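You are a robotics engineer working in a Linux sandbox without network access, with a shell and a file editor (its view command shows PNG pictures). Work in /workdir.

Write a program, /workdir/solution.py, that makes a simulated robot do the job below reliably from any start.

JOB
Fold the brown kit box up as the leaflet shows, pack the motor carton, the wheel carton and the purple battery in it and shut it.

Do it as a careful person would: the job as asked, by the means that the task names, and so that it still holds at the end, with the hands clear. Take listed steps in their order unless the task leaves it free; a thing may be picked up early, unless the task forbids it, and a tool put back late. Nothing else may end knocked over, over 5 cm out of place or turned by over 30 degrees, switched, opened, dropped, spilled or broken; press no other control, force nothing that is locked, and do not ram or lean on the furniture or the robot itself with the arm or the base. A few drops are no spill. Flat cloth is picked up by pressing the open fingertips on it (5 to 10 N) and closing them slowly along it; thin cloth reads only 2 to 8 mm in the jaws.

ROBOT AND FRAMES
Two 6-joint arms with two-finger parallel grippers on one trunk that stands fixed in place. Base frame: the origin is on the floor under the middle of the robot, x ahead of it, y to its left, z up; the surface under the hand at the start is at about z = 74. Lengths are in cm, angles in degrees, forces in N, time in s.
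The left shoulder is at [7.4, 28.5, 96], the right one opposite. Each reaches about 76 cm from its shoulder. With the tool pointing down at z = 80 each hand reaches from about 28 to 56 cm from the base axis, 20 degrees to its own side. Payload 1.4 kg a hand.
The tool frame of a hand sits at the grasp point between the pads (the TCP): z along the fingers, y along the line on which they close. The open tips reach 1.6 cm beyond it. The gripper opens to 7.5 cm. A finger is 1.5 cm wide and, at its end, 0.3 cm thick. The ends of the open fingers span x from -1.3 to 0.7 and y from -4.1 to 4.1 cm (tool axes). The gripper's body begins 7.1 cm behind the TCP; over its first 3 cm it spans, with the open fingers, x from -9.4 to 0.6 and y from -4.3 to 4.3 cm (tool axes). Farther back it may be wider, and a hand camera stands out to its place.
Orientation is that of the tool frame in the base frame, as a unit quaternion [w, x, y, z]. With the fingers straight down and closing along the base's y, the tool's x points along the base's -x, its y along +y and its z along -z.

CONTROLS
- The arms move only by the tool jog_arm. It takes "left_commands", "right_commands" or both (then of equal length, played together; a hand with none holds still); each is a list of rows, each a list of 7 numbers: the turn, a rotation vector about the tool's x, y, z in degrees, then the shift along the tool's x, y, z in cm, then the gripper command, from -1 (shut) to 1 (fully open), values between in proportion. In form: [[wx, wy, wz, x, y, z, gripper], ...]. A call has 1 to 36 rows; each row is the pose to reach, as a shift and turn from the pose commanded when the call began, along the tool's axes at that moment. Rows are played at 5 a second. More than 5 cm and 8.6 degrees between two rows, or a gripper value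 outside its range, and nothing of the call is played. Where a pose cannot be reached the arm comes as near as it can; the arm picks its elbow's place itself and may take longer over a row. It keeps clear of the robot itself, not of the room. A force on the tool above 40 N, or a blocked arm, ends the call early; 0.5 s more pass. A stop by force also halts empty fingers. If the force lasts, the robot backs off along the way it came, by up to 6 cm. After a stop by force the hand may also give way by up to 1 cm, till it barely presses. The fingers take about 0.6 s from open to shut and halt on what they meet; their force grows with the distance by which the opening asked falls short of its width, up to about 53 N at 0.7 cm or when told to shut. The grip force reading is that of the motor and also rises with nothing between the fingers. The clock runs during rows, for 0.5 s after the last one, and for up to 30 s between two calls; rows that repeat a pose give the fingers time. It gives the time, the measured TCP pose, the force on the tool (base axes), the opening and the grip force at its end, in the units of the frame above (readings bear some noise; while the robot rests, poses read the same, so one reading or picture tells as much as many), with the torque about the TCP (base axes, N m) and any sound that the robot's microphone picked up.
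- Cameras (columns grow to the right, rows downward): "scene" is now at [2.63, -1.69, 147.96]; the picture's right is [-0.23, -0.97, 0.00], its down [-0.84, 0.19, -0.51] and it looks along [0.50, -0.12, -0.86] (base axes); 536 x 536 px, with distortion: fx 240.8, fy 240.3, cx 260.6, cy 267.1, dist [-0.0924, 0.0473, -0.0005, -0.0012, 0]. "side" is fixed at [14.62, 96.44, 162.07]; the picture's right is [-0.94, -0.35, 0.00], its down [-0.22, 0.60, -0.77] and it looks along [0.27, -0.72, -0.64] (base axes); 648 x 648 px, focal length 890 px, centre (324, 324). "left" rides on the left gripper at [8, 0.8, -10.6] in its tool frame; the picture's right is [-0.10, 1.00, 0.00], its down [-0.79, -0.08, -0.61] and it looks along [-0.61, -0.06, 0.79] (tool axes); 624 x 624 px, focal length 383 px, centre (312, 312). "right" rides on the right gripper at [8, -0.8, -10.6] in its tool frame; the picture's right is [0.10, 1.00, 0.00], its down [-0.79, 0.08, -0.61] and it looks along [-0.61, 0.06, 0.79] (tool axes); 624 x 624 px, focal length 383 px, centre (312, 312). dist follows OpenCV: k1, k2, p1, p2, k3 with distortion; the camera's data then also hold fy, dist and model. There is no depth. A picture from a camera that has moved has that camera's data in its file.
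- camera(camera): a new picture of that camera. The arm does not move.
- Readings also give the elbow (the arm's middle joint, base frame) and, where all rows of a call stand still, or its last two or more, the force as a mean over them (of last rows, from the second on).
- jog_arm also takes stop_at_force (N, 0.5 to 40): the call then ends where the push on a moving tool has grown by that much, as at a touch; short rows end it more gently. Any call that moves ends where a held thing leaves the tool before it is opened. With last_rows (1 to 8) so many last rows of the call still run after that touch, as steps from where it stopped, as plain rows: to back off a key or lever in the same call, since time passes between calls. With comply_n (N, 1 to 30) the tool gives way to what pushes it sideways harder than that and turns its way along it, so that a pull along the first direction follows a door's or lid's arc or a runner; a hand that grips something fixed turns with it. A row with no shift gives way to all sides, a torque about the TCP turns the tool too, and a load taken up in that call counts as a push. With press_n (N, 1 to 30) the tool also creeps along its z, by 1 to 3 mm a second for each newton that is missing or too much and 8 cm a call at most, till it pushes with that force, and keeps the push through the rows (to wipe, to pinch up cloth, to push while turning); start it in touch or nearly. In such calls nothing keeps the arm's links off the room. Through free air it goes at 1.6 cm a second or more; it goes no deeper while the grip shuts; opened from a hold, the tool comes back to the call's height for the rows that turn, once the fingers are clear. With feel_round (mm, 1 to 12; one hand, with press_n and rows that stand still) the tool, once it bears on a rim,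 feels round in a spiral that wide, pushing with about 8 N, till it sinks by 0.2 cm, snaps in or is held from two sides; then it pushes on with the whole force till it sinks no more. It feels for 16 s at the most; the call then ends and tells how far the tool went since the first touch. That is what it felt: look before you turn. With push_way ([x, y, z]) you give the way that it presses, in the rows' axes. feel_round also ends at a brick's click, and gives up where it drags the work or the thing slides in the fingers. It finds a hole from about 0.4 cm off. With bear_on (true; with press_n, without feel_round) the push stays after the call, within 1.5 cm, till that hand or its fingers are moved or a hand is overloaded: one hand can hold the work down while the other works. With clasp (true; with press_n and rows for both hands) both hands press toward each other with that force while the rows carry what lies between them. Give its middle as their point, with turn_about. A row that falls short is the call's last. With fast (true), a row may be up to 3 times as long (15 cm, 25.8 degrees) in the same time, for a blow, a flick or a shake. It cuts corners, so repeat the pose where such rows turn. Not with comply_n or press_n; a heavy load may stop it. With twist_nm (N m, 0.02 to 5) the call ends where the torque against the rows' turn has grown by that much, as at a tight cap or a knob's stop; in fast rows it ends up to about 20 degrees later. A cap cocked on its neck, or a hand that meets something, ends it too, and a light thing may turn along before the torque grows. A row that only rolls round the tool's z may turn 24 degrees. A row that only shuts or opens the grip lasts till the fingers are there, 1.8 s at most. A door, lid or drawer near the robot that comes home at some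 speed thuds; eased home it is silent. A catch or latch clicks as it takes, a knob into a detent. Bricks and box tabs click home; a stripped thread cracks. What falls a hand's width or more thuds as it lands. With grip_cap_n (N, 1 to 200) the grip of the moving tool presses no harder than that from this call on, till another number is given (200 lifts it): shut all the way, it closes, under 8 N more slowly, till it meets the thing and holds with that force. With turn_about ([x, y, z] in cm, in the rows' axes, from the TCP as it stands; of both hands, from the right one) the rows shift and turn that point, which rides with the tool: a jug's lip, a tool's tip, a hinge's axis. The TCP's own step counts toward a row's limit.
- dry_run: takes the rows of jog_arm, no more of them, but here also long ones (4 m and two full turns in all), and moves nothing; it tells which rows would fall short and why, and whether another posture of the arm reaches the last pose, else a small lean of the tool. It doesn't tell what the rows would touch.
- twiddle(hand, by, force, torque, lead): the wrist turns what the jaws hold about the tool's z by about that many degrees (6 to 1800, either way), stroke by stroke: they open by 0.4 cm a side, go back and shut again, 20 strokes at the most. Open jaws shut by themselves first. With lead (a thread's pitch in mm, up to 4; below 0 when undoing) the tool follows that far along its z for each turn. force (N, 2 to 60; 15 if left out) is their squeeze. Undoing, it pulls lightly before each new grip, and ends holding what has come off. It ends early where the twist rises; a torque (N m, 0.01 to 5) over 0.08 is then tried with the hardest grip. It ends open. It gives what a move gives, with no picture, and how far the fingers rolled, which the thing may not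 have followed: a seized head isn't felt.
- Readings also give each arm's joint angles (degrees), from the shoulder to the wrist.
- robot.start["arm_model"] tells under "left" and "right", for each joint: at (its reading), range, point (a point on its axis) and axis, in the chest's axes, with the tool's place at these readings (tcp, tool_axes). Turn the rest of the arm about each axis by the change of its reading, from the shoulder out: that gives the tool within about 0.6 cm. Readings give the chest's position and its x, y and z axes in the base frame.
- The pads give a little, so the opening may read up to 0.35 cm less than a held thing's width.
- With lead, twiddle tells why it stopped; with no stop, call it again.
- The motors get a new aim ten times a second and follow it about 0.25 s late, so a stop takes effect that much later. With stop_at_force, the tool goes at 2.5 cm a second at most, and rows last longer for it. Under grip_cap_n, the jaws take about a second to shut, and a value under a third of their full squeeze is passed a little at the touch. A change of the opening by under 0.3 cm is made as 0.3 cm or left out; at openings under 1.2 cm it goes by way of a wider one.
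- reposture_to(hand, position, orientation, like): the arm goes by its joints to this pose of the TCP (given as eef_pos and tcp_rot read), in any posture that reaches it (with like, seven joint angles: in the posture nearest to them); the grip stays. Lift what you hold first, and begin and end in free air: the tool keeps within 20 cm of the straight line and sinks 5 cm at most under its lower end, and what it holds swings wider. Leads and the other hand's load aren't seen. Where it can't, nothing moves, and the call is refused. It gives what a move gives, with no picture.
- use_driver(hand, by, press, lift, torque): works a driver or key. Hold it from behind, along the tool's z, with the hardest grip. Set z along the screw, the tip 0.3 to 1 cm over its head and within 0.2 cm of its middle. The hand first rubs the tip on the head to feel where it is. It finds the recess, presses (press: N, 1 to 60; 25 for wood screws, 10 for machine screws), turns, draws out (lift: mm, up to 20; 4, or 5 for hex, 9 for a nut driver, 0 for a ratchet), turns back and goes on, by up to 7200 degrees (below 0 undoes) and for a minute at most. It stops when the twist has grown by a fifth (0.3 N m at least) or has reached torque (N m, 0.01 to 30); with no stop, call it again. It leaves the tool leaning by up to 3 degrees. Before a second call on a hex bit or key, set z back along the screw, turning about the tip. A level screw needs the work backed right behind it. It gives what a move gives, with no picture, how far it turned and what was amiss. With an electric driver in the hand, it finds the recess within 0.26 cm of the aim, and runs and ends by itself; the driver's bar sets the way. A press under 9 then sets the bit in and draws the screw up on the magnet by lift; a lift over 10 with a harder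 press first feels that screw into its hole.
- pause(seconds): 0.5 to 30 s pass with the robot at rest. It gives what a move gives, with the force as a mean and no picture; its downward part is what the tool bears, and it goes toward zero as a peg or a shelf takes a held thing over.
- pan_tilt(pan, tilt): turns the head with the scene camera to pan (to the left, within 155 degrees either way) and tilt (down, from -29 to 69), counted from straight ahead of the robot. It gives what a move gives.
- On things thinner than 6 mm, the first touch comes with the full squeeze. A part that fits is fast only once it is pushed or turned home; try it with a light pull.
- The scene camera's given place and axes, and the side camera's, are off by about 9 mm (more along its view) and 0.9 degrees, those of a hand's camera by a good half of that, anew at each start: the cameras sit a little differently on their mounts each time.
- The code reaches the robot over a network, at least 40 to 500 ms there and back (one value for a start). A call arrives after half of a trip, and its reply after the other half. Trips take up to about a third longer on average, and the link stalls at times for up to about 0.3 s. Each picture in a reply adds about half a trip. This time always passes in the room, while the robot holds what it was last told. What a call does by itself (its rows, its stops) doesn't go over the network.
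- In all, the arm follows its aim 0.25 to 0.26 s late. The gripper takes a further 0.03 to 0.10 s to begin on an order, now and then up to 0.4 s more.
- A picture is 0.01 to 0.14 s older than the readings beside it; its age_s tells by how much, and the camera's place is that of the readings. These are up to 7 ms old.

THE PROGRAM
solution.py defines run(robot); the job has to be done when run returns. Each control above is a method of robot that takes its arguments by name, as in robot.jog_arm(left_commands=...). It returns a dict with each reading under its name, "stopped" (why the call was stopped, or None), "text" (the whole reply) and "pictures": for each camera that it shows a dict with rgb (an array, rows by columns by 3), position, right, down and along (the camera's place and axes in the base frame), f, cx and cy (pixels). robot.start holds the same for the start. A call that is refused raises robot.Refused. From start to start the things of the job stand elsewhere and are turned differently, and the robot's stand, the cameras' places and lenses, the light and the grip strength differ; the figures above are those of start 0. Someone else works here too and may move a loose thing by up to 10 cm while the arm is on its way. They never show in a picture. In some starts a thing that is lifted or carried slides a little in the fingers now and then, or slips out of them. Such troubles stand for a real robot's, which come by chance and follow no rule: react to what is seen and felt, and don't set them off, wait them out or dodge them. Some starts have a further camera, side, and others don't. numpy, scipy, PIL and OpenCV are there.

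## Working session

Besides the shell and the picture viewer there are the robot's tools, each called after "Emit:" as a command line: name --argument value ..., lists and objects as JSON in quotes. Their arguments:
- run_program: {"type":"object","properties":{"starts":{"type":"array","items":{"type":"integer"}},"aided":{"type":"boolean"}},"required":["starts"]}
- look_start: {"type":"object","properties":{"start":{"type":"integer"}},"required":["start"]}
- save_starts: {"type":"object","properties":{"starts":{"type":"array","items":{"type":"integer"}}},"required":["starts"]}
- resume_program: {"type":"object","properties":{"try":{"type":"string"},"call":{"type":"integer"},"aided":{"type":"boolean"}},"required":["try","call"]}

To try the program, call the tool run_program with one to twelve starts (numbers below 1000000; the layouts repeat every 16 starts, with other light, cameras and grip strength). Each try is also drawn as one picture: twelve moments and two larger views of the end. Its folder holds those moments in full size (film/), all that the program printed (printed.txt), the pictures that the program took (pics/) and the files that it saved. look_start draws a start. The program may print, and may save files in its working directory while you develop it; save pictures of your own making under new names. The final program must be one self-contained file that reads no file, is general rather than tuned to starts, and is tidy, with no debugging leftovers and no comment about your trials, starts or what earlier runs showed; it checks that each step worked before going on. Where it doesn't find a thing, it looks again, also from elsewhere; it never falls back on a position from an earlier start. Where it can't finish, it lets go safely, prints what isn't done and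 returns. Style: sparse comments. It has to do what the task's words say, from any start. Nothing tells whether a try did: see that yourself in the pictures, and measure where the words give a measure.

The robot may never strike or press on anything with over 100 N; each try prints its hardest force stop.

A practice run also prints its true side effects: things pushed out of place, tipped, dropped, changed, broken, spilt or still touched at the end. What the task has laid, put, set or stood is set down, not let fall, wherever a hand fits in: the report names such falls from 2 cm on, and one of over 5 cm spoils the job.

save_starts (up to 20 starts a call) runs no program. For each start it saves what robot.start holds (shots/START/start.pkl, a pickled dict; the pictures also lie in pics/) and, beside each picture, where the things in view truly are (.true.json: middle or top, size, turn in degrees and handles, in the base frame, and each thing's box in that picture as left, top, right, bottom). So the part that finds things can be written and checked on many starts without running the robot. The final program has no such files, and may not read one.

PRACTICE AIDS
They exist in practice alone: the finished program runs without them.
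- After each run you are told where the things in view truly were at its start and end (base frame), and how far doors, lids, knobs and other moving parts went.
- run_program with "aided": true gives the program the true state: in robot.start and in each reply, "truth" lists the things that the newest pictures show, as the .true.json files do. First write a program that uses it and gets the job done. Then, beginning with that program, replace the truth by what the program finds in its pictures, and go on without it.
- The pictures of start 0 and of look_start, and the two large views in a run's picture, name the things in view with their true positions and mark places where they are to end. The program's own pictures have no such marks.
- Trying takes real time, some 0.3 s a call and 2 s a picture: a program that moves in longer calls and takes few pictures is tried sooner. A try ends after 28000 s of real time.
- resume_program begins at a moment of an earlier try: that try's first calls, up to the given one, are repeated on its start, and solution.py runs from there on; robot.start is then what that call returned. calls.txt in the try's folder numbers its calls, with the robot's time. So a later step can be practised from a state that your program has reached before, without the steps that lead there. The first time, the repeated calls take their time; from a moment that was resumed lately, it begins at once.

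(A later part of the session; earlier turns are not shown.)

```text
start 1150: the program ran to its end; ended at 1408 s after 525 calls; force stops 0; side effects: none; picture: runs/177_start1150/film.png
truly, at the start (base frame, cm): brown kit box middle [49.5, 20.9, 74.1], turned 25.0 degrees; motor carton middle [43.9, -16.2, 75.9], turned 103.0 degrees; brown kit box inside top [49.5, 21.0, 74.3], turned 25.0 degrees; wheel carton middle [51.2, -14.8, 75.6], turned 103.0 degrees; purple battery middle [58.6, -13.3, 75.2], turned 98.0 degrees; brown kit box left side middle [39.0, 16.0, 74.1], turned to 0.0 degrees (shut 90.0, open 0.0); brown kit box left front ear middle [43.8, 5.8, 74.1], turned to -0.0 degrees (shut 90.0, open 0.0); brown kit box left back ear middle [34.4, 26.0, 74.1], turned to 0.0 degrees (shut 90.0, open 0.0); blue parts tray middle [51.2, -14.8, 74.6], turned 101.0 degrees; brown kit box front wall middle [54.2, 10.8, 74.1], turned to -0.0 degrees (shut 90.0, open 0.0); brown kit box wall top middle [55.3, 8.4, 74.1], turned to -0.0 degrees (shut 90.0, open 0.0); brown kit box back wall middle [44.9, 30.9, 74.1], turned to -0.0 degrees (shut 90.0, open 0.0); brown kit box inner wall middle [56.5, 5.9, 74.1], turned to 0.0 degrees (shut 90.0, open 0.0); brown kit box left lid wing middle [30.7, 36.4, 74.1], turned to 0.0 degrees (shut 90.0, open 0.0); brown kit box lid middle [40.5, 40.5, 74.1], turned to -0.0 degrees (shut 90.0, open 0.0); brown kit box right side middle [60.0, 25.7, 74.1], turned to 0.0 degrees (shut 90.0, open 0.0)
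truly, at the end (base frame, cm): brown kit box middle [42.5, 7.8, 74.1], turned 1.0 degrees; motor carton middle [45.4, 8.2, 75.8], turned 90.0 degrees; brown kit box inside top [42.5, 7.9, 74.3], turned 1.0 degrees; wheel carton middle [38.7, 11.0, 75.5], turned 90.0 degrees; purple battery middle [38.8, 4.6, 75.1], turned 90.0 degrees; brown kit box wall top middle [42.6, -0.6, 79.0], turned to 82.7 degrees (shut 90.0, open 0.0); brown kit box left front ear middle [36.4, -0.7, 76.6], turned to 89.6 degrees (shut 90.0, open 0.0); brown kit box front wall middle [42.6, -0.9, 76.6], turned to 89.5 degrees (shut 90.0, open 0.0); brown kit box inner wall middle [42.6, -0.2, 76.7], turned to 96.4 degrees (shut 90.0, open 0.0); brown kit box lid flap middle [42.6, 0.2, 76.7], turned to 86.1 degrees (shut 90.0, open 0.0); brown kit box left back ear middle [35.9, 16.0, 76.6], turned to 89.8 degrees (shut 90.0, open 0.0); brown kit box back wall middle [42.4, 16.5, 76.6], turned to 87.5 degrees (shut 90.0, open 0.0); brown kit box lid middle [42.5, 8.5, 78.8], turned to 93.6 degrees (shut 90.0, open 0.0); brown kit box left lid wing middle [33.9, 8.1, 76.9], turned to 94.8 degrees (shut 90.0, open 0.0); brown kit box left side middle [33.3, 7.7, 76.6], turned to 89.6 degrees (shut 90.0, open 0.0); brown kit box right front ear middle [48.8, -0.5, 76.5], turned to 89.6 degrees (shut 90.0, open 0.0)
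truly, parts that move: brown kit box left side turns from 90 (shut) to 0 (open) degrees: 0 at the start, 0 to 148.6 on the way, 89.6 at the end; brown kit box left front ear turns from 90 (shut) to 0 (open) degrees: -0 at the start, -29.7 to 164.1 on the way, 89.6 at the end; brown kit box left back ear turns from 90 (shut) to 0 (open) degrees: 0 at the start, -30.3 to 170.4 on the way, 89.8 at the end; brown kit box front wall turns from 90 (shut) to 0 (open) degrees: -0 at the start, -0.1 to 90.6 on the way, 89.5 at the end; brown kit box wall top turns from 90 (shut) to 0 (open) degrees: -0 at the start, -0 to 98.2 on the way, 82.7 at the end; brown kit box back wall turns from 90 (shut) to 0 (open) degrees: -0 at the start, -0.2 to 90.6 on the way, 87.5 at the end; brown kit box inner wall turns from 90 (shut) to 0 (open) degrees: 0 at the start, 0 to 110 on the way, 96.4 at the end; brown kit box left lid wing turns from 90 (shut) to 0 (open) degrees: 0 at the start, 0 to 170.8 on the way, 94.8 at the end
the box is folded, packed and shut
```

```bash
cd /workdir; cp solution.py tmp/final_177.py; cat tmp/endm.py; ls runs/177_start1146 runs/177_start1146/film; ls runs/177_start1146/pics | tail -42 | tr '\n' ' '; python3 tmp/endm.py 177
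```

```text
import sys,glob,cv2,numpy as np,os
pre=sys.argv[1]
tiles=[]
for d in sorted(glob.glob(f'runs/{pre}_start*')):
    sc=sorted(glob.glob(d+'/pics/*_scene.png'),key=lambda f:int(os.path.basename(f).split('_')[0]))
    row=[]
    for f in sc[-2:]:
        im=cv2.imread(f);h,w=im.shape[:2]
        import json
        j=json.load(open(f[:-4]+'.json'))
        p=np.array(j['position']);R=np.array([j['right'],j['down'],j['along']])
        q=R@(np.array([40,4,76.])-p);fx=j.get('f',j.get('fx'))
        c=(q[:2]/q[2]*fx+(j['cx'],j['cy'])).astype(int)
        r=int(fx*0.33)
        im=cv2.copyMakeBorder(im,r,r,r,r,0)
        t=cv2.resize(im[c[1]+r//4:c[1]+2*r-r//4,c[0]:c[0]+2*r],(300,225),interpolation=cv2.INTER_CUBIC)
        cv2.putText(t,d.split('start')[1],(4,16),0,0.55,(0,255,255),2)
        row.append(t)
    tiles.append(np.hstack(row))
while len(tiles)%2: tiles.append(tiles[0]*0)
cv2.imwrite('tmp/endm.png',np.vstack([np.hstack(tiles[i:i+2]) for i in range(0,len(tiles),2)]))
runs/177_start1146:
calls.txt
film
film.png
pics
printed.txt
solution.py

runs/177_start1146/film:
00_0s.png
01_45s.png
02_113s.png
03_171s.png
04_268s.png
05_399s.png
06_624s.png
07_717s.png
08_856s.png
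09_957s.png
10_1102s.png
11_1248s.png
447_scene.json 447_scene.png 449_left.json 449_left.png 450_right.json 450_right.png 453_right.json 453_right.png 456_right.json 456_right.png 466_left.json 466_left.png 467_right.json 467_right.png 468_scene.json 468_scene.png 470_left.json 470_left.png 471_right.json 471_right.png 474_right.json 474_right.png 484_left.json 484_left.png 485_right.json 485_right.png 486_scene.json 486_scene.png 488_left.json 488_left.png 489_right.json 489_right.png 504_left.json 504_left.png 505_right.json 505_right.png 506_scene.json 506_scene.png 508_left.json 508_left.png 509_right.json 509_right.png 
```

View /workdir/tmp/endm.png

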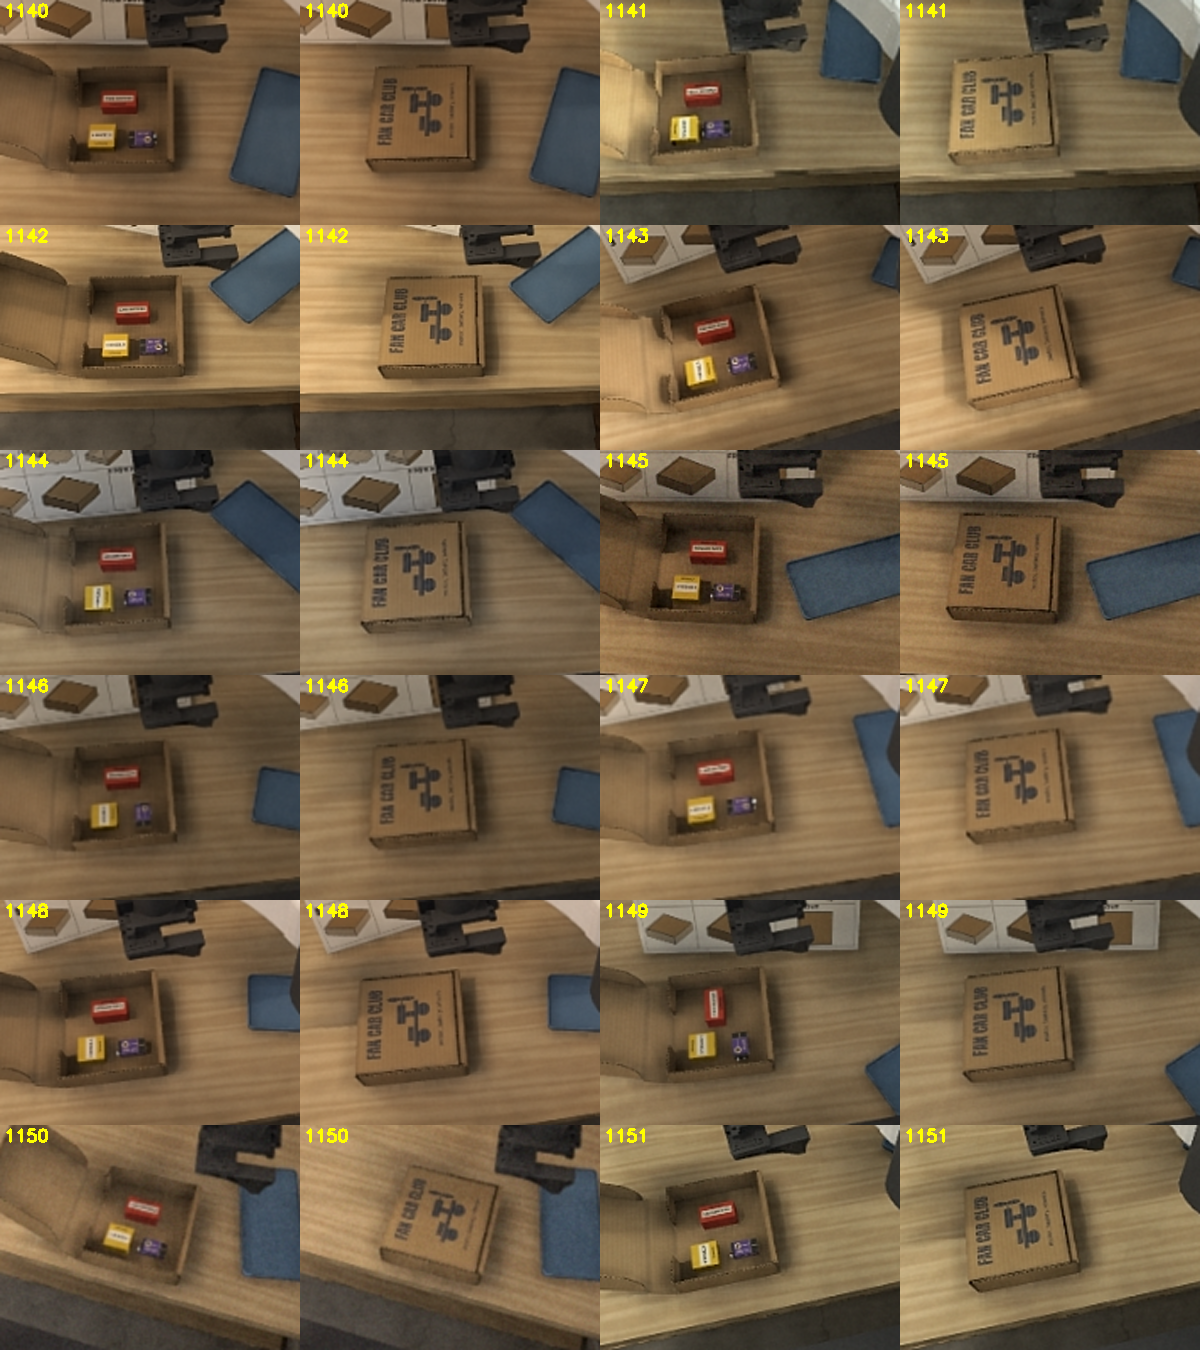

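```bash
cd /workdir; ls runs/177_start1146/pics/*.png | sed 's#.*/##' | tail -45 | tr '\n' ' '; tail -110 runs/177_start1146/calls.txt | tr '\n' ';' | cut -c1-2600
```

```text
368_right.png 369_scene.png 371_left.png 372_right.png 388_left.png 389_right.png 390_scene.png 392_left.png 393_right.png 408_left.png 409_right.png 410_scene.png 412_left.png 413_right.png 416_right.png 426_left.png 427_right.png 428_scene.png 430_left.png 431_right.png 434_right.png 437_right.png 445_left.png 446_right.png 447_scene.png 449_left.png 450_right.png 453_right.png 456_right.png 466_left.png 467_right.png 468_scene.png 470_left.png 471_right.png 474_right.png 484_left.png 485_right.png 486_scene.png 488_left.png 489_right.png 504_left.png 505_right.png 506_scene.png 508_left.png 509_right.png 358 982.7 s jog_arm;359 990.2 s jog_arm;360 1006.0 s pause;361 1009.5 s jog_arm;362 1012.5 s jog_arm;363 1015.6 s jog_arm;364 1017.0 s jog_arm;365 1021.9 s jog_arm;366 1022.2 s camera;367 1022.8 s camera;368 1023.3 s camera;369 1025.9 s jog_arm;370 1026.2 s camera;371 1026.7 s camera;372 1032.3 s dry_run;373 1037.3 s jog_arm;374 1037.7 s camera;375 1038.7 s dry_run;376 1040.5 s jog_arm;377 1042.9 s jog_arm;378 1045.8 s jog_arm;379 1047.8 s jog_arm;380 1053.9 s jog_arm;381 1057.4 s jog_arm;382 1060.6 s jog_arm;383 1063.3 s jog_arm;384 1063.6 s camera;385 1064.1 s camera;386 1064.6 s camera;387 1067.2 s jog_arm;388 1067.6 s camera;389 1068.1 s camera;390 1077.9 s dry_run;391 1080.7 s jog_arm;392 1081.0 s camera;393 1082.3 s dry_run;394 1083.9 s jog_arm;395 1084.2 s camera;396 1085.3 s dry_run;397 1087.2 s jog_arm;398 1089.6 s jog_arm;399 1094.5 s jog_arm;400 1096.3 s jog_arm;401 1097.4 s reposture_to;402 1100.7 s jog_arm;403 1101.0 s camera;404 1101.6 s camera;405 1102.1 s camera;406 1104.7 s jog_arm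;407 1105.0 s camera;408 1105.5 s camera;409 1114.5 s dry_run;410 1116.9 s jog_arm;411 1117.2 s camera;412 1118.3 s dry_run;413 1120.2 s jog_arm;414 1120.5 s camera;415 1121.6 s dry_run;416 1123.4 s jog_arm;417 1125.9 s jog_arm;418 1129.2 s jog_arm;419 1131.2 s jog_arm;420 1135.9 s jog_arm;421 1139.3 s jog_arm;422 1142.6 s jog_arm;423 1145.5 s jog_arm;424 1145.8 s camera;425 1146.3 s camera;426 1146.8 s camera;427 1149.4 s jog_arm;428 1149.8 s camera;429 1150.3 s camera;430 1159.0 s dry_run;431 1162.5 s jog_arm;432 1162.8 s camera;433 1163.8 s dry_run;434 1165.7 s jog_arm;435 1168.1 s jog_arm;436 1171.3 s jog_arm;437 1173.4 s jog_arm;438 1178.8 s jog_arm;439 1182.3 s jog_arm;440 1185.7 s jog_arm;441 1188.4 s jog_arm;442 1188.7 s camera;443 1189.2 s camera;444 1189.7 s camera;445 1192.3 s jog_arm;446 1192.7 s camera;447 1193.2 s camera;448 1203.3 s jog_arm;449 1205.8 s jog_arm;450 1210.2 s jog_arm;451 1213.7 s jog_arm;452 1219.5 s jog_arm;453 1222.2 s jog_arm;454 1224.0 s jog_arm;455 1225.9 s jog_arm;456 1227.7 s jog_arm;457 1229.6 s jog_arm;458 1232.0 s jog_arm;459 1234.1 s jog_arm;460 1237.4 s jog_arm;461 1242.7 s jog_arm;462 1243.0 s camera;463 1243.5 s camera;464 1244.0 s camera;465 1246.6 s jog_arm;466 1246.9 s camera;467 1247.4 s camera;
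```

```bash
cd /workdir; python3 -c "
import cv2,numpy as np
fs=['434_right','437_right','447_scene','450_right','453_right','456_right']
ims=[]
for f in fs:
    im=cv2.resize(cv2.imread(f'runs/177_start1146/pics/{f}.png'),(420,420));cv2.putText(im,f,(4,16),0,0.55,(0,255,255),2);ims.append(im)
cv2.imwrite('tmp/w.png',np.vstack([np.hstack(ims[:3]),np.hstack(ims[3:])]))"
```

```text
(no output)
```

View /workdir/tmp/w.png

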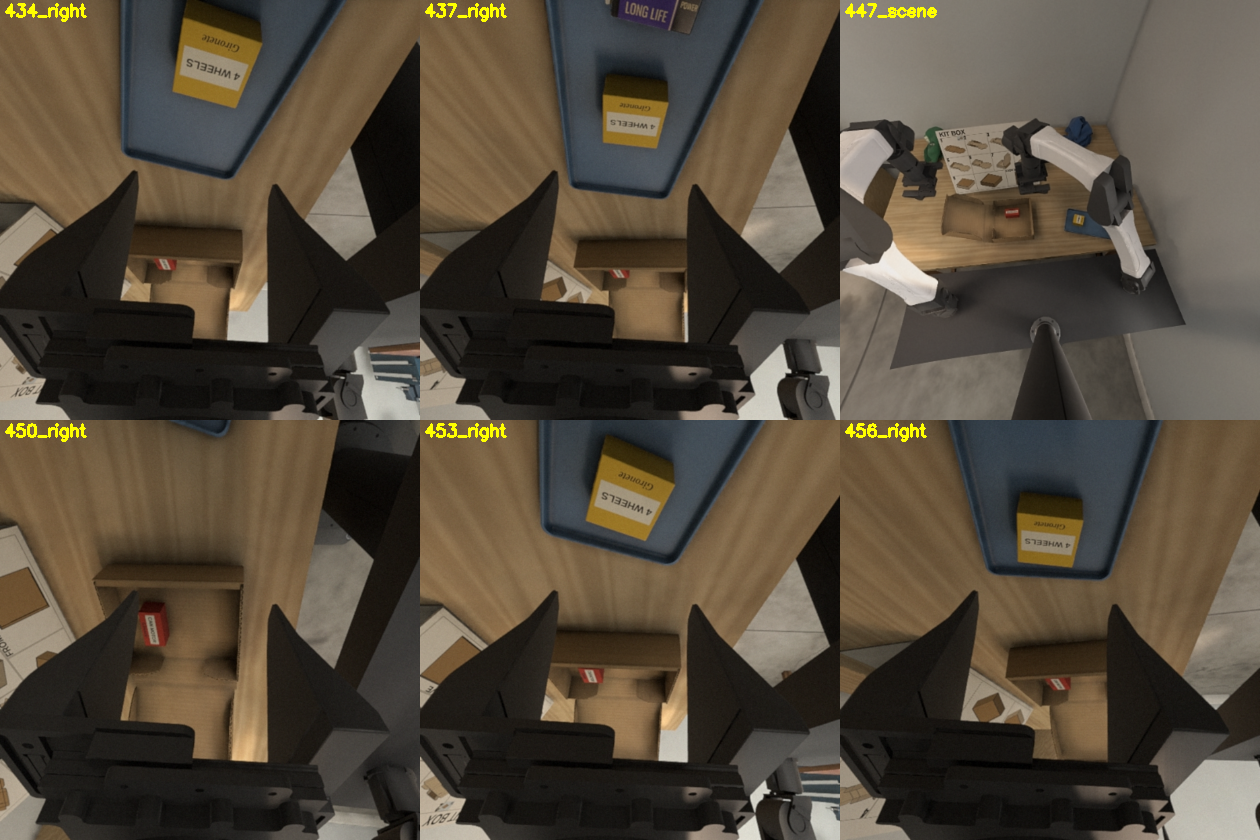

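Emit:
run_program --starts '[1152,1153,1154,1155,1168,1169,1170,1171,1157,1165,1166,1167]'

```text
start 1152: the program ran to its end; ended at 1176 s after 488 calls; force stops 0; side effects: none; picture: runs/178_start1152/film.png
truly, at the start (base frame, cm): brown kit box middle [47.5, 4.8, 74.1], turned 3.0 degrees; motor carton middle [43.5, -32.7, 75.9], turned 139.0 degrees; brown kit box inside top [47.5, 5.0, 74.3], turned 3.0 degrees; wheel carton middle [48.7, -27.3, 75.6], turned 139.0 degrees; purple battery middle [53.9, -21.9, 75.2], turned 134.0 degrees; brown kit box left side middle [35.9, 4.3, 74.1], turned to 0.0 degrees (shut 90.0, open 0.0); brown kit box left back ear middle [35.5, 15.3, 74.1], turned to 0.0 degrees (shut 90.0, open 0.0); brown kit box left front ear middle [36.5, -6.9, 74.1], turned to -0.0 degrees (shut 90.0, open 0.0); brown kit box left lid wing middle [36.0, 26.3, 74.1], turned to 0.0 degrees (shut 90.0, open 0.0); brown kit box back wall middle [47.0, 15.9, 74.1], turned to -0.0 degrees (shut 90.0, open 0.0); blue parts tray middle [48.7, -27.3, 74.6], turned 137.0 degrees; brown kit box front wall middle [48.0, -6.2, 74.1], turned to -0.0 degrees (shut 90.0, open 0.0); brown kit box inner wall middle [48.2, -11.7, 74.1], turned to 0.0 degrees (shut 90.0, open 0.0); brown kit box wall top middle [48.1, -9.0, 74.1], turned to -0.0 degrees (shut 90.0, open 0.0); brown kit box lid middle [46.5, 26.4, 74.1], turned to 0.0 degrees (shut 90.0, open 0.0); brown kit box right side middle [59.0, 5.3, 74.1], turned to 0.0 degrees (shut 90.0, open 0.0)
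truly, at the end (base frame, cm): brown kit box middle [40.5, 8.7, 74.1], turned -2.0 degrees; motor carton middle [43.7, 8.9, 75.8], turned -93.0 degrees; brown kit box inside top [40.6, 8.9, 74.3], turned -2.0 degrees; wheel carton middle [36.6, 12.2, 75.5], turned 178.0 degrees; purple battery middle [36.4, 5.8, 75.1], turned 179.0 degrees; brown kit box wall top middle [40.2, 0.4, 79.0], turned to 82.2 degrees (shut 90.0, open 0.0); brown kit box left front ear middle [34.0, 0.6, 76.6], turned to 89.6 degrees (shut 90.0, open 0.0); brown kit box lid flap middle [40.3, 1.2, 77.3], turned to 87.9 degrees (shut 90.0, open 0.0); brown kit box front wall middle [40.2, 0.0, 76.6], turned to 89.5 degrees (shut 90.0, open 0.0); brown kit box inner wall middle [40.2, 0.8, 76.7], turned to 96.9 degrees (shut 90.0, open 0.0); brown kit box left back ear middle [34.4, 17.3, 76.6], turned to 89.7 degrees (shut 90.0, open 0.0); brown kit box back wall middle [40.9, 17.5, 76.6], turned to 87.3 degrees (shut 90.0, open 0.0); brown kit box lid middle [40.6, 9.4, 79.1], turned to 91.6 degrees (shut 90.0, open 0.0); brown kit box left lid wing middle [32.0, 9.4, 77.3], turned to 95.0 degrees (shut 90.0, open 0.0); brown kit box left side middle [31.4, 9.1, 76.6], turned to 89.6 degrees (shut 90.0, open 0.0); brown kit box right front ear middle [46.5, 0.1, 76.6], turned to 89.6 degrees (shut 90.0, open 0.0)
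truly, parts that move: brown kit box left side turns from 90 (shut) to 0 (open) degrees: 0 at the start, -0.1 to 148.5 on the way, 89.6 at the end; brown kit box left back ear turns from 90 (shut) to 0 (open) degrees: 0 at the start, -30.1 to 169.8 on the way, 89.7 at the end; brown kit box left front ear turns from 90 (shut) to 0 (open) degrees: -0 at the start, -29.5 to 169.1 on the way, 89.6 at the end; brown kit box left lid wing turns from 90 (shut) to 0 (open) degrees: 0 at the start, 0 to 172 on the way, 95 at the end; brown kit box back wall turns from 90 (shut) to 0 (open) degrees: -0 at the start, -0.7 to 90.6 on the way, 87.3 at the end; brown kit box front wall turns from 90 (shut) to 0 (open) degrees: -0 at the start, -0.1 to 90.6 on the way, 89.5 at the end; brown kit box inner wall turns from 90 (shut) to 0 (open) degrees: 0 at the start, 0 to 110.2 on the way, 96.9 at the end; brown kit box wall top turns from 90 (shut) to 0 (open) degrees: -0 at the start, -0 to 97.5 on the way, 82.2 at the end
pack purple battery: the purple battery is not in the fingers
the box is folded, packed and shut

start 1153: the program ran to its end; ended at 1195 s after 487 calls; force stops 0; side effects: none; picture: runs/178_start1153/film.png
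truly, at the start (base frame, cm): brown kit box middle [49.5, 17.7, 74.1], turned 6.0 degrees; motor carton middle [58.7, -11.8, 75.9], turned -66.0 degrees; brown kit box inside top [49.5, 17.9, 74.3], turned 6.0 degrees; wheel carton middle [51.8, -14.6, 75.6], turned -66.0 degrees; purple battery middle [44.9, -17.4, 75.2], turned -71.0 degrees; brown kit box left side middle [38.0, 16.6, 74.1], turned to 0.0 degrees (shut 90.0, open 0.0); brown kit box left front ear middle [39.1, 5.4, 74.1], turned to -0.0 degrees (shut 90.0, open 0.0); brown kit box left back ear middle [37.0, 27.5, 74.1], turned to 0.0 degrees (shut 90.0, open 0.0); brown kit box front wall middle [50.6, 6.7, 74.1], turned to -0.0 degrees (shut 90.0, open 0.0); brown kit box wall top middle [50.9, 3.9, 74.1], turned to -0.0 degrees (shut 90.0, open 0.0); blue parts tray middle [51.8, -14.6, 74.6], turned -68.0 degrees; brown kit box inner wall middle [51.2, 1.3, 74.1], turned to 0.0 degrees (shut 90.0, open 0.0); brown kit box back wall middle [48.5, 28.7, 74.1], turned to -0.0 degrees (shut 90.0, open 0.0); brown kit box left lid wing middle [36.9, 38.5, 74.1], turned to 0.0 degrees (shut 90.0, open 0.0); brown kit box right side middle [61.1, 18.8, 74.1], turned to 0.0 degrees (shut 90.0, open 0.0); brown kit box right front ear middle [62.1, 7.6, 74.1], turned to -0.0 degrees (shut 90.0, open 0.0)
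truly, at the end (base frame, cm): brown kit box middle [41.3, 10.0, 74.1], turned 0.0 degrees; motor carton middle [44.7, 10.5, 75.8], turned -90.0 degrees; brown kit box inside top [41.3, 10.2, 74.3], turned 0.0 degrees; wheel carton middle [37.9, 13.3, 75.5], turned 0.0 degrees; brown kit box wall top middle [41.3, 1.7, 79.0], turned to 80.8 degrees (shut 90.0, open 0.0); brown kit box left front ear middle [35.0, 1.7, 76.6], turned to 89.6 degrees (shut 90.0, open 0.0); brown kit box front wall middle [41.3, 1.4, 76.6], turned to 89.5 degrees (shut 90.0, open 0.0); brown kit box inner wall middle [41.3, 2.1, 76.7], turned to 98.3 degrees (shut 90.0, open 0.0); brown kit box lid flap middle [41.3, 2.5, 76.5], turned to 85.7 degrees (shut 90.0, open 0.0); brown kit box left back ear middle [34.9, 18.4, 76.6], turned to 90.0 degrees (shut 90.0, open 0.0); brown kit box back wall middle [41.3, 18.8, 76.6], turned to 87.5 degrees (shut 90.0, open 0.0); brown kit box lid middle [41.3, 10.7, 78.7], turned to 94.0 degrees (shut 90.0, open 0.0); brown kit box left lid wing middle [32.7, 10.5, 76.9], turned to 94.6 degrees (shut 90.0, open 0.0); brown kit box left side middle [32.1, 10.1, 76.6], turned to 89.6 degrees (shut 90.0, open 0.0); brown kit box right front ear middle [47.5, 1.7, 76.6], turned to 89.6 degrees (shut 90.0, open 0.0); brown kit box right back ear middle [47.8, 18.3, 76.6], turned to 90.0 degrees (shut 90.0, open 0.0)
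truly, parts that move: brown kit box left side turns from 90 (shut) to 0 (open) degrees: 0 at the start, -0.1 to 148.1 on the way, 89.6 at the end; brown kit box left front ear turns from 90 (shut) to 0 (open) degrees: -0 at the start, -27.8 to 166.8 on the way, 89.6 at the end; brown kit box left back ear turns from 90 (shut) to 0 (open) degrees: 0 at the start, -28 to 170.2 on the way, 90 at the end; brown kit box front wall turns from 90 (shut) to 0 (open) degrees: -0 at the start, -0.1 to 90.6 on the way, 89.5 at the end; brown kit box wall top turns from 90 (shut) to 0 (open) degrees: -0 at the start, -0 to 97.7 on the way, 80.8 at the end; brown kit box inner wall turns from 90 (shut) to 0 (open) degrees: 0 at the start, 0 to 109.7 on the way, 98.3 at the end; brown kit box back wall turns from 90 (shut) to 0 (open) degrees: -0 at the start, -2 to 90.6 on the way, 87.5 at the end; brown kit box left lid wing turns from 90 (shut) to 0 (open) degrees: 0 at the start, 0 to 171.2 on the way, 94.6 at the end
the box is folded, packed and shut

start 1154: the program ran to its end; ended at 1194 s after 473 calls; force stops 0; side effects: none; picture: runs/178_start1154/film.png
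truly, at the start (base frame, cm): brown kit box middle [49.2, 17.0, 74.1], turned 1.0 degrees; motor carton middle [49.7, -8.0, 75.9], turned 0.0 degrees; brown kit box inside top [49.2, 17.2, 74.3], turned 1.0 degrees; wheel carton middle [49.5, -15.5, 75.6], turned 0.0 degrees; purple battery middle [49.3, -23.0, 75.2], turned -5.0 degrees; blue parts tray middle [49.5, -15.5, 74.6], turned -2.0 degrees; brown kit box left side middle [37.7, 16.8, 74.1], turned to 0.0 degrees (shut 90.0, open 0.0); brown kit box left back ear middle [37.4, 27.8, 74.1], turned to 0.0 degrees (shut 90.0, open 0.0); brown kit box left front ear middle [37.9, 5.5, 74.1], turned to -0.0 degrees (shut 90.0, open 0.0); brown kit box inner wall middle [49.6, 0.5, 74.1], turned to 0.0 degrees (shut 90.0, open 0.0); brown kit box back wall middle [49.0, 28.1, 74.1], turned to -0.0 degrees (shut 90.0, open 0.0); brown kit box front wall middle [49.5, 6.0, 74.1], turned to -0.0 degrees (shut 90.0, open 0.0); brown kit box wall top middle [49.5, 3.2, 74.1], turned to -0.0 degrees (shut 90.0, open 0.0); brown kit box left lid wing middle [38.2, 38.7, 74.1], turned to 0.0 degrees (shut 90.0, open 0.0); brown kit box lid middle [48.7, 38.7, 74.1], turned to 0.0 degrees (shut 90.0, open 0.0); brown kit box right side middle [60.8, 17.3, 74.1], turned to 0.0 degrees (shut 90.0, open 0.0)
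truly, at the end (base frame, cm): brown kit box middle [40.0, 10.7, 74.1], turned -3.0 degrees; motor carton middle [43.8, 10.7, 75.8], turned 87.0 degrees; brown kit box inside top [40.0, 10.9, 74.3], turned -3.0 degrees; wheel carton middle [36.6, 14.1, 75.5], turned -3.0 degrees; purple battery middle [36.2, 7.8, 75.1], turned 87.0 degrees; brown kit box wall top middle [39.6, 2.4, 79.0], turned to 83.1 degrees (shut 90.0, open 0.0); brown kit box left front ear middle [33.3, 2.7, 76.6], turned to 89.6 degrees (shut 90.0, open 0.0); brown kit box lid flap middle [39.6, 3.2, 77.3], turned to 87.9 degrees (shut 90.0, open 0.0); brown kit box front wall middle [39.6, 2.1, 76.6], turned to 89.4 degrees (shut 90.0, open 0.0); brown kit box inner wall middle [39.6, 2.8, 76.7], turned to 96.0 degrees (shut 90.0, open 0.0); brown kit box left back ear middle [33.9, 19.4, 76.6], turned to 89.4 degrees (shut 90.0, open 0.0); brown kit box back wall middle [40.4, 19.5, 76.6], turned to 87.3 degrees (shut 90.0, open 0.0); brown kit box lid middle [40.0, 11.5, 79.1], turned to 91.6 degrees (shut 90.0, open 0.0); brown kit box left lid wing middle [31.4, 11.5, 77.3], turned to 94.6 degrees (shut 90.0, open 0.0); brown kit box left side middle [30.8, 11.2, 76.6], turned to 89.7 degrees (shut 90.0, open 0.0); brown kit box right front ear middle [45.8, 2.1, 76.6], turned to 89.6 degrees (shut 90.0, open 0.0)
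truly, parts that move: brown kit box left side turns from 90 (shut) to 0 (open) degrees: 0 at the start, 0 to 150 on the way, 89.7 at the end; brown kit box left back ear turns from 90 (shut) to 0 (open) degrees: 0 at the start, -36.9 to 170 on the way, 89.4 at the end; brown kit box left front ear turns from 90 (shut) to 0 (open) degrees: -0 at the start, -36.3 to 162.2 on the way, 89.6 at the end; brown kit box inner wall turns from 90 (shut) to 0 (open) degrees: 0 at the start, 0 to 109.2 on the way, 96 at the end; brown kit box back wall turns from 90 (shut) to 0 (open) degrees: -0 at the start, -0.1 to 90.6 on the way, 87.3 at the end; brown kit box front wall turns from 90 (shut) to 0 (open) degrees: -0 at the start, -0.1 to 90.6 on the way, 89.4 at the end; brown kit box wall top turns from 90 (shut) to 0 (open) degrees: -0 at the start, -0 to 98 on the way, 83.1 at the end; brown kit box left lid wing turns from 90 (shut) to 0 (open) degrees: 0 at the start, 0 to 170.9 on the way, 94.6 at the end
the box is folded, packed and shut

start 1155: the program ran to its end; ended at 1067 s after 449 calls; force stops 0; side effects: none; picture: runs/178_start1155/film.png
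truly, at the start (base frame, cm): brown kit box middle [38.3, 10.3, 74.1], turned 4.0 degrees; motor carton middle [39.7, -20.1, 75.9], turned 8.0 degrees; brown kit box inside top [38.3, 10.5, 74.3], turned 4.0 degrees; wheel carton middle [40.4, -27.6, 75.6], turned 8.0 degrees; purple battery middle [41.2, -35.0, 75.2], turned 3.0 degrees; blue parts tray middle [40.4, -27.6, 74.6], turned 6.0 degrees; brown kit box left side middle [26.8, 9.6, 74.1], turned to 0.0 degrees (shut 90.0, open 0.0); brown kit box left front ear middle [27.5, -1.6, 74.1], turned to -0.0 degrees (shut 90.0, open 0.0); brown kit box inner wall middle [39.3, -6.1, 74.1], turned to 0.0 degrees (shut 90.0, open 0.0); brown kit box left back ear middle [26.1, 20.6, 74.1], turned to 0.0 degrees (shut 90.0, open 0.0); brown kit box wall top middle [39.1, -3.5, 74.1], turned to -0.0 degrees (shut 90.0, open 0.0); brown kit box front wall middle [39.0, -0.7, 74.1], turned to -0.0 degrees (shut 90.0, open 0.0); brown kit box back wall middle [37.6, 21.4, 74.1], turned to -0.0 degrees (shut 90.0, open 0.0); brown kit box right front ear middle [50.5, -0.2, 74.1], turned to -0.0 degrees (shut 90.0, open 0.0); brown kit box right side middle [49.8, 11.1, 74.1], turned to 0.0 degrees (shut 90.0, open 0.0); brown kit box left lid wing middle [26.4, 31.6, 74.1], turned to 0.0 degrees (shut 90.0, open 0.0)
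truly, at the end (base frame, cm): brown kit box middle [40.3, 10.5, 74.1], turned 1.0 degrees; motor carton middle [43.4, 10.4, 75.8], turned 92.0 degrees; brown kit box inside top [40.3, 10.6, 74.3], turned 1.0 degrees; wheel carton middle [36.4, 13.8, 75.5], turned 2.0 degrees; purple battery middle [36.7, 6.6, 75.1], turned 91.0 degrees; brown kit box wall top middle [40.5, 2.1, 79.0], turned to 81.6 degrees (shut 90.0, open 0.0); brown kit box left front ear middle [34.3, 2.0, 76.6], turned to 89.6 degrees (shut 90.0, open 0.0); brown kit box front wall middle [40.5, 1.8, 76.6], turned to 89.5 degrees (shut 90.0, open 0.0); brown kit box inner wall middle [40.5, 2.5, 76.7], turned to 97.4 degrees (shut 90.0, open 0.0); brown kit box lid flap middle [40.5, 3.0, 76.7], turned to 86.3 degrees (shut 90.0, open 0.0); brown kit box left back ear middle [33.7, 18.7, 76.6], turned to 89.7 degrees (shut 90.0, open 0.0); brown kit box back wall middle [40.1, 19.2, 76.6], turned to 87.5 degrees (shut 90.0, open 0.0); brown kit box lid middle [40.3, 11.2, 78.8], turned to 93.4 degrees (shut 90.0, open 0.0); brown kit box left lid wing middle [31.7, 10.7, 77.0], turned to 94.0 degrees (shut 90.0, open 0.0); brown kit box left side middle [31.2, 10.3, 76.6], turned to 89.6 degrees (shut 90.0, open 0.0); brown kit box right front ear middle [46.7, 2.3, 76.6], turned to 89.6 degrees (shut 90.0, open 0.0)
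truly, parts that move: brown kit box left side turns from 90 (shut) to 0 (open) degrees: 0 at the start, 0 to 147.9 on the way, 89.6 at the end; brown kit box left front ear turns from 90 (shut) to 0 (open) degrees: -0 at the start, -27.8 to 170.9 on the way, 89.6 at the end; brown kit box inner wall turns from 90 (shut) to 0 (open) degrees: 0 at the start, 0 to 109.3 on the way, 97.4 at the end; brown kit box left back ear turns from 90 (shut) to 0 (open) degrees: 0 at the start, -27.8 to 170.2 on the way, 89.7 at the end; brown kit box wall top turns from 90 (shut) to 0 (open) degrees: -0 at the start, -0 to 98 on the way, 81.6 at the end; brown kit box front wall turns from 90 (shut) to 0 (open) degrees: -0 at the start, -0.1 to 90.6 on the way, 89.5 at the end; brown kit box back wall turns from 90 (shut) to 0 (open) degrees: -0 at the start, -0.1 to 90.6 on the way, 87.5 at the end; brown kit box right front ear turns from 90 (shut) to 0 (open) degrees: -0 at the start, -37.3 to 172 on the way, 89.6 at the end
the box is folded, packed and shut

start 1168: the program ran to its end; ended at 1177 s after 492 calls; force stops 0; side effects: none; picture: runs/178_start1168/film.png
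truly, at the start (base frame, cm): brown kit box middle [47.5, 4.8, 74.1], turned 3.0 degrees; motor carton middle [43.5, -32.7, 75.9], turned 139.0 degrees; brown kit box inside top [47.5, 5.0, 74.3], turned 3.0 degrees; wheel carton middle [48.7, -27.3, 75.6], turned 139.0 degrees; purple battery middle [53.9, -21.9, 75.2], turned 134.0 degrees; blue parts tray middle [48.7, -27.3, 74.6], turned 137.0 degrees; brown kit box left side middle [35.9, 4.3, 74.1], turned to 0.0 degrees (shut 90.0, open 0.0); brown kit box left back ear middle [35.5, 15.3, 74.1], turned to 0.0 degrees (shut 90.0, open 0.0); brown kit box left front ear middle [36.5, -6.9, 74.1], turned to -0.0 degrees (shut 90.0, open 0.0); brown kit box inner wall middle [48.2, -11.7, 74.1], turned to 0.0 degrees (shut 90.0, open 0.0); brown kit box wall top middle [48.1, -9.0, 74.1], turned to -0.0 degrees (shut 90.0, open 0.0); brown kit box left lid wing middle [36.0, 26.3, 74.1], turned to 0.0 degrees (shut 90.0, open 0.0); brown kit box back wall middle [47.0, 15.9, 74.1], turned to -0.0 degrees (shut 90.0, open 0.0); brown kit box front wall middle [48.0, -6.2, 74.1], turned to -0.0 degrees (shut 90.0, open 0.0); brown kit box lid middle [46.5, 26.4, 74.1], turned to 0.0 degrees (shut 90.0, open 0.0); brown kit box right front ear middle [59.5, -5.9, 74.1], turned to -0.0 degrees (shut 90.0, open 0.0)
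truly, at the end (base frame, cm): brown kit box middle [40.0, 9.3, 74.1], turned -2.0 degrees; motor carton middle [43.2, 9.5, 75.8], turned -93.0 degrees; brown kit box inside top [40.0, 9.4, 74.3], turned -2.0 degrees; wheel carton middle [36.0, 12.9, 75.5], turned 177.0 degrees; purple battery middle [36.2, 6.1, 75.1], turned -92.0 degrees; brown kit box wall top middle [39.7, 0.9, 79.0], turned to 81.9 degrees (shut 90.0, open 0.0); brown kit box left front ear middle [33.4, 1.2, 76.6], turned to 89.6 degrees (shut 90.0, open 0.0); brown kit box front wall middle [39.7, 0.6, 76.6], turned to 89.5 degrees (shut 90.0, open 0.0); brown kit box inner wall middle [39.7, 1.3, 76.7], turned to 97.2 degrees (shut 90.0, open 0.0); brown kit box lid flap middle [39.7, 1.7, 76.8], turned to 86.4 degrees (shut 90.0, open 0.0); brown kit box left back ear middle [33.9, 17.8, 76.6], turned to 89.7 degrees (shut 90.0, open 0.0); brown kit box back wall middle [40.4, 18.0, 76.6], turned to 87.5 degrees (shut 90.0, open 0.0); brown kit box lid middle [40.0, 10.0, 78.8], turned to 93.3 degrees (shut 90.0, open 0.0); brown kit box left lid wing middle [31.5, 10.0, 77.0], turned to 95.1 degrees (shut 90.0, open 0.0); brown kit box left side middle [30.9, 9.6, 76.6], turned to 89.6 degrees (shut 90.0, open 0.0); brown kit box right front ear middle [45.9, 0.7, 76.6], turned to 89.6 degrees (shut 90.0, open 0.0)
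truly, parts that move: brown kit box left side turns from 90 (shut) to 0 (open) degrees: 0 at the start, -0.1 to 148.5 on the way, 89.6 at the end; brown kit box left back ear turns from 90 (shut) to 0 (open) degrees: 0 at the start, -29.8 to 169.9 on the way, 89.7 at the end; brown kit box left front ear turns from 90 (shut) to 0 (open) degrees: -0 at the start, -29.2 to 165.8 on the way, 89.6 at the end; brown kit box inner wall turns from 90 (shut) to 0 (open) degrees: 0 at the start, 0 to 109.4 on the way, 97.2 at the end; brown kit box wall top turns from 90 (shut) to 0 (open) degrees: -0 at the start, -0 to 97.8 on the way, 81.9 at the end; brown kit box left lid wing turns from 90 (shut) to 0 (open) degrees: 0 at the start, 0 to 172 on the way, 95.1 at the end; brown kit box back wall turns from 90 (shut) to 0 (open) degrees: -0 at the start, -0.2 to 90.5 on the way, 87.5 at the end; brown kit box front wall turns from 90 (shut) to 0 (open) degrees: -0 at the start, -0.1 to 90.6 on the way, 89.5 at the end
pack motor carton: the motor carton is not in the fingers
the box is folded, packed and shut

start 1169: the program ran to its end; ended at 1227 s after 482 calls; force stops 0; side effects: none; picture: runs/178_start1169/film.png
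truly, at the start (base frame, cm): brown kit box middle [49.5, 17.7, 74.1], turned 6.0 degrees; motor carton middle [58.7, -11.8, 75.9], turned -66.0 degrees; brown kit box inside top [49.5, 17.9, 74.3], turned 6.0 degrees; wheel carton middle [51.8, -14.6, 75.6], turned -66.0 degrees; purple battery middle [44.9, -17.4, 75.2], turned -71.0 degrees; brown kit box left side middle [38.0, 16.6, 74.1], turned to 0.0 degrees (shut 90.0, open 0.0); brown kit box left front ear middle [39.1, 5.4, 74.1], turned to -0.0 degrees (shut 90.0, open 0.0); brown kit box left back ear middle [37.0, 27.5, 74.1], turned to 0.0 degrees (shut 90.0, open 0.0); brown kit box front wall middle [50.6, 6.7, 74.1], turned to -0.0 degrees (shut 90.0, open 0.0); blue parts tray middle [51.8, -14.6, 74.6], turned -68.0 degrees; brown kit box back wall middle [48.5, 28.7, 74.1], turned to -0.0 degrees (shut 90.0, open 0.0); brown kit box wall top middle [50.9, 3.9, 74.1], turned to -0.0 degrees (shut 90.0, open 0.0); brown kit box left lid wing middle [36.9, 38.5, 74.1], turned to 0.0 degrees (shut 90.0, open 0.0); brown kit box inner wall middle [51.2, 1.3, 74.1], turned to 0.0 degrees (shut 90.0, open 0.0); brown kit box lid middle [47.4, 39.2, 74.1], turned to 0.0 degrees (shut 90.0, open 0.0); brown kit box right side middle [61.1, 18.8, 74.1], turned to 0.0 degrees (shut 90.0, open 0.0)
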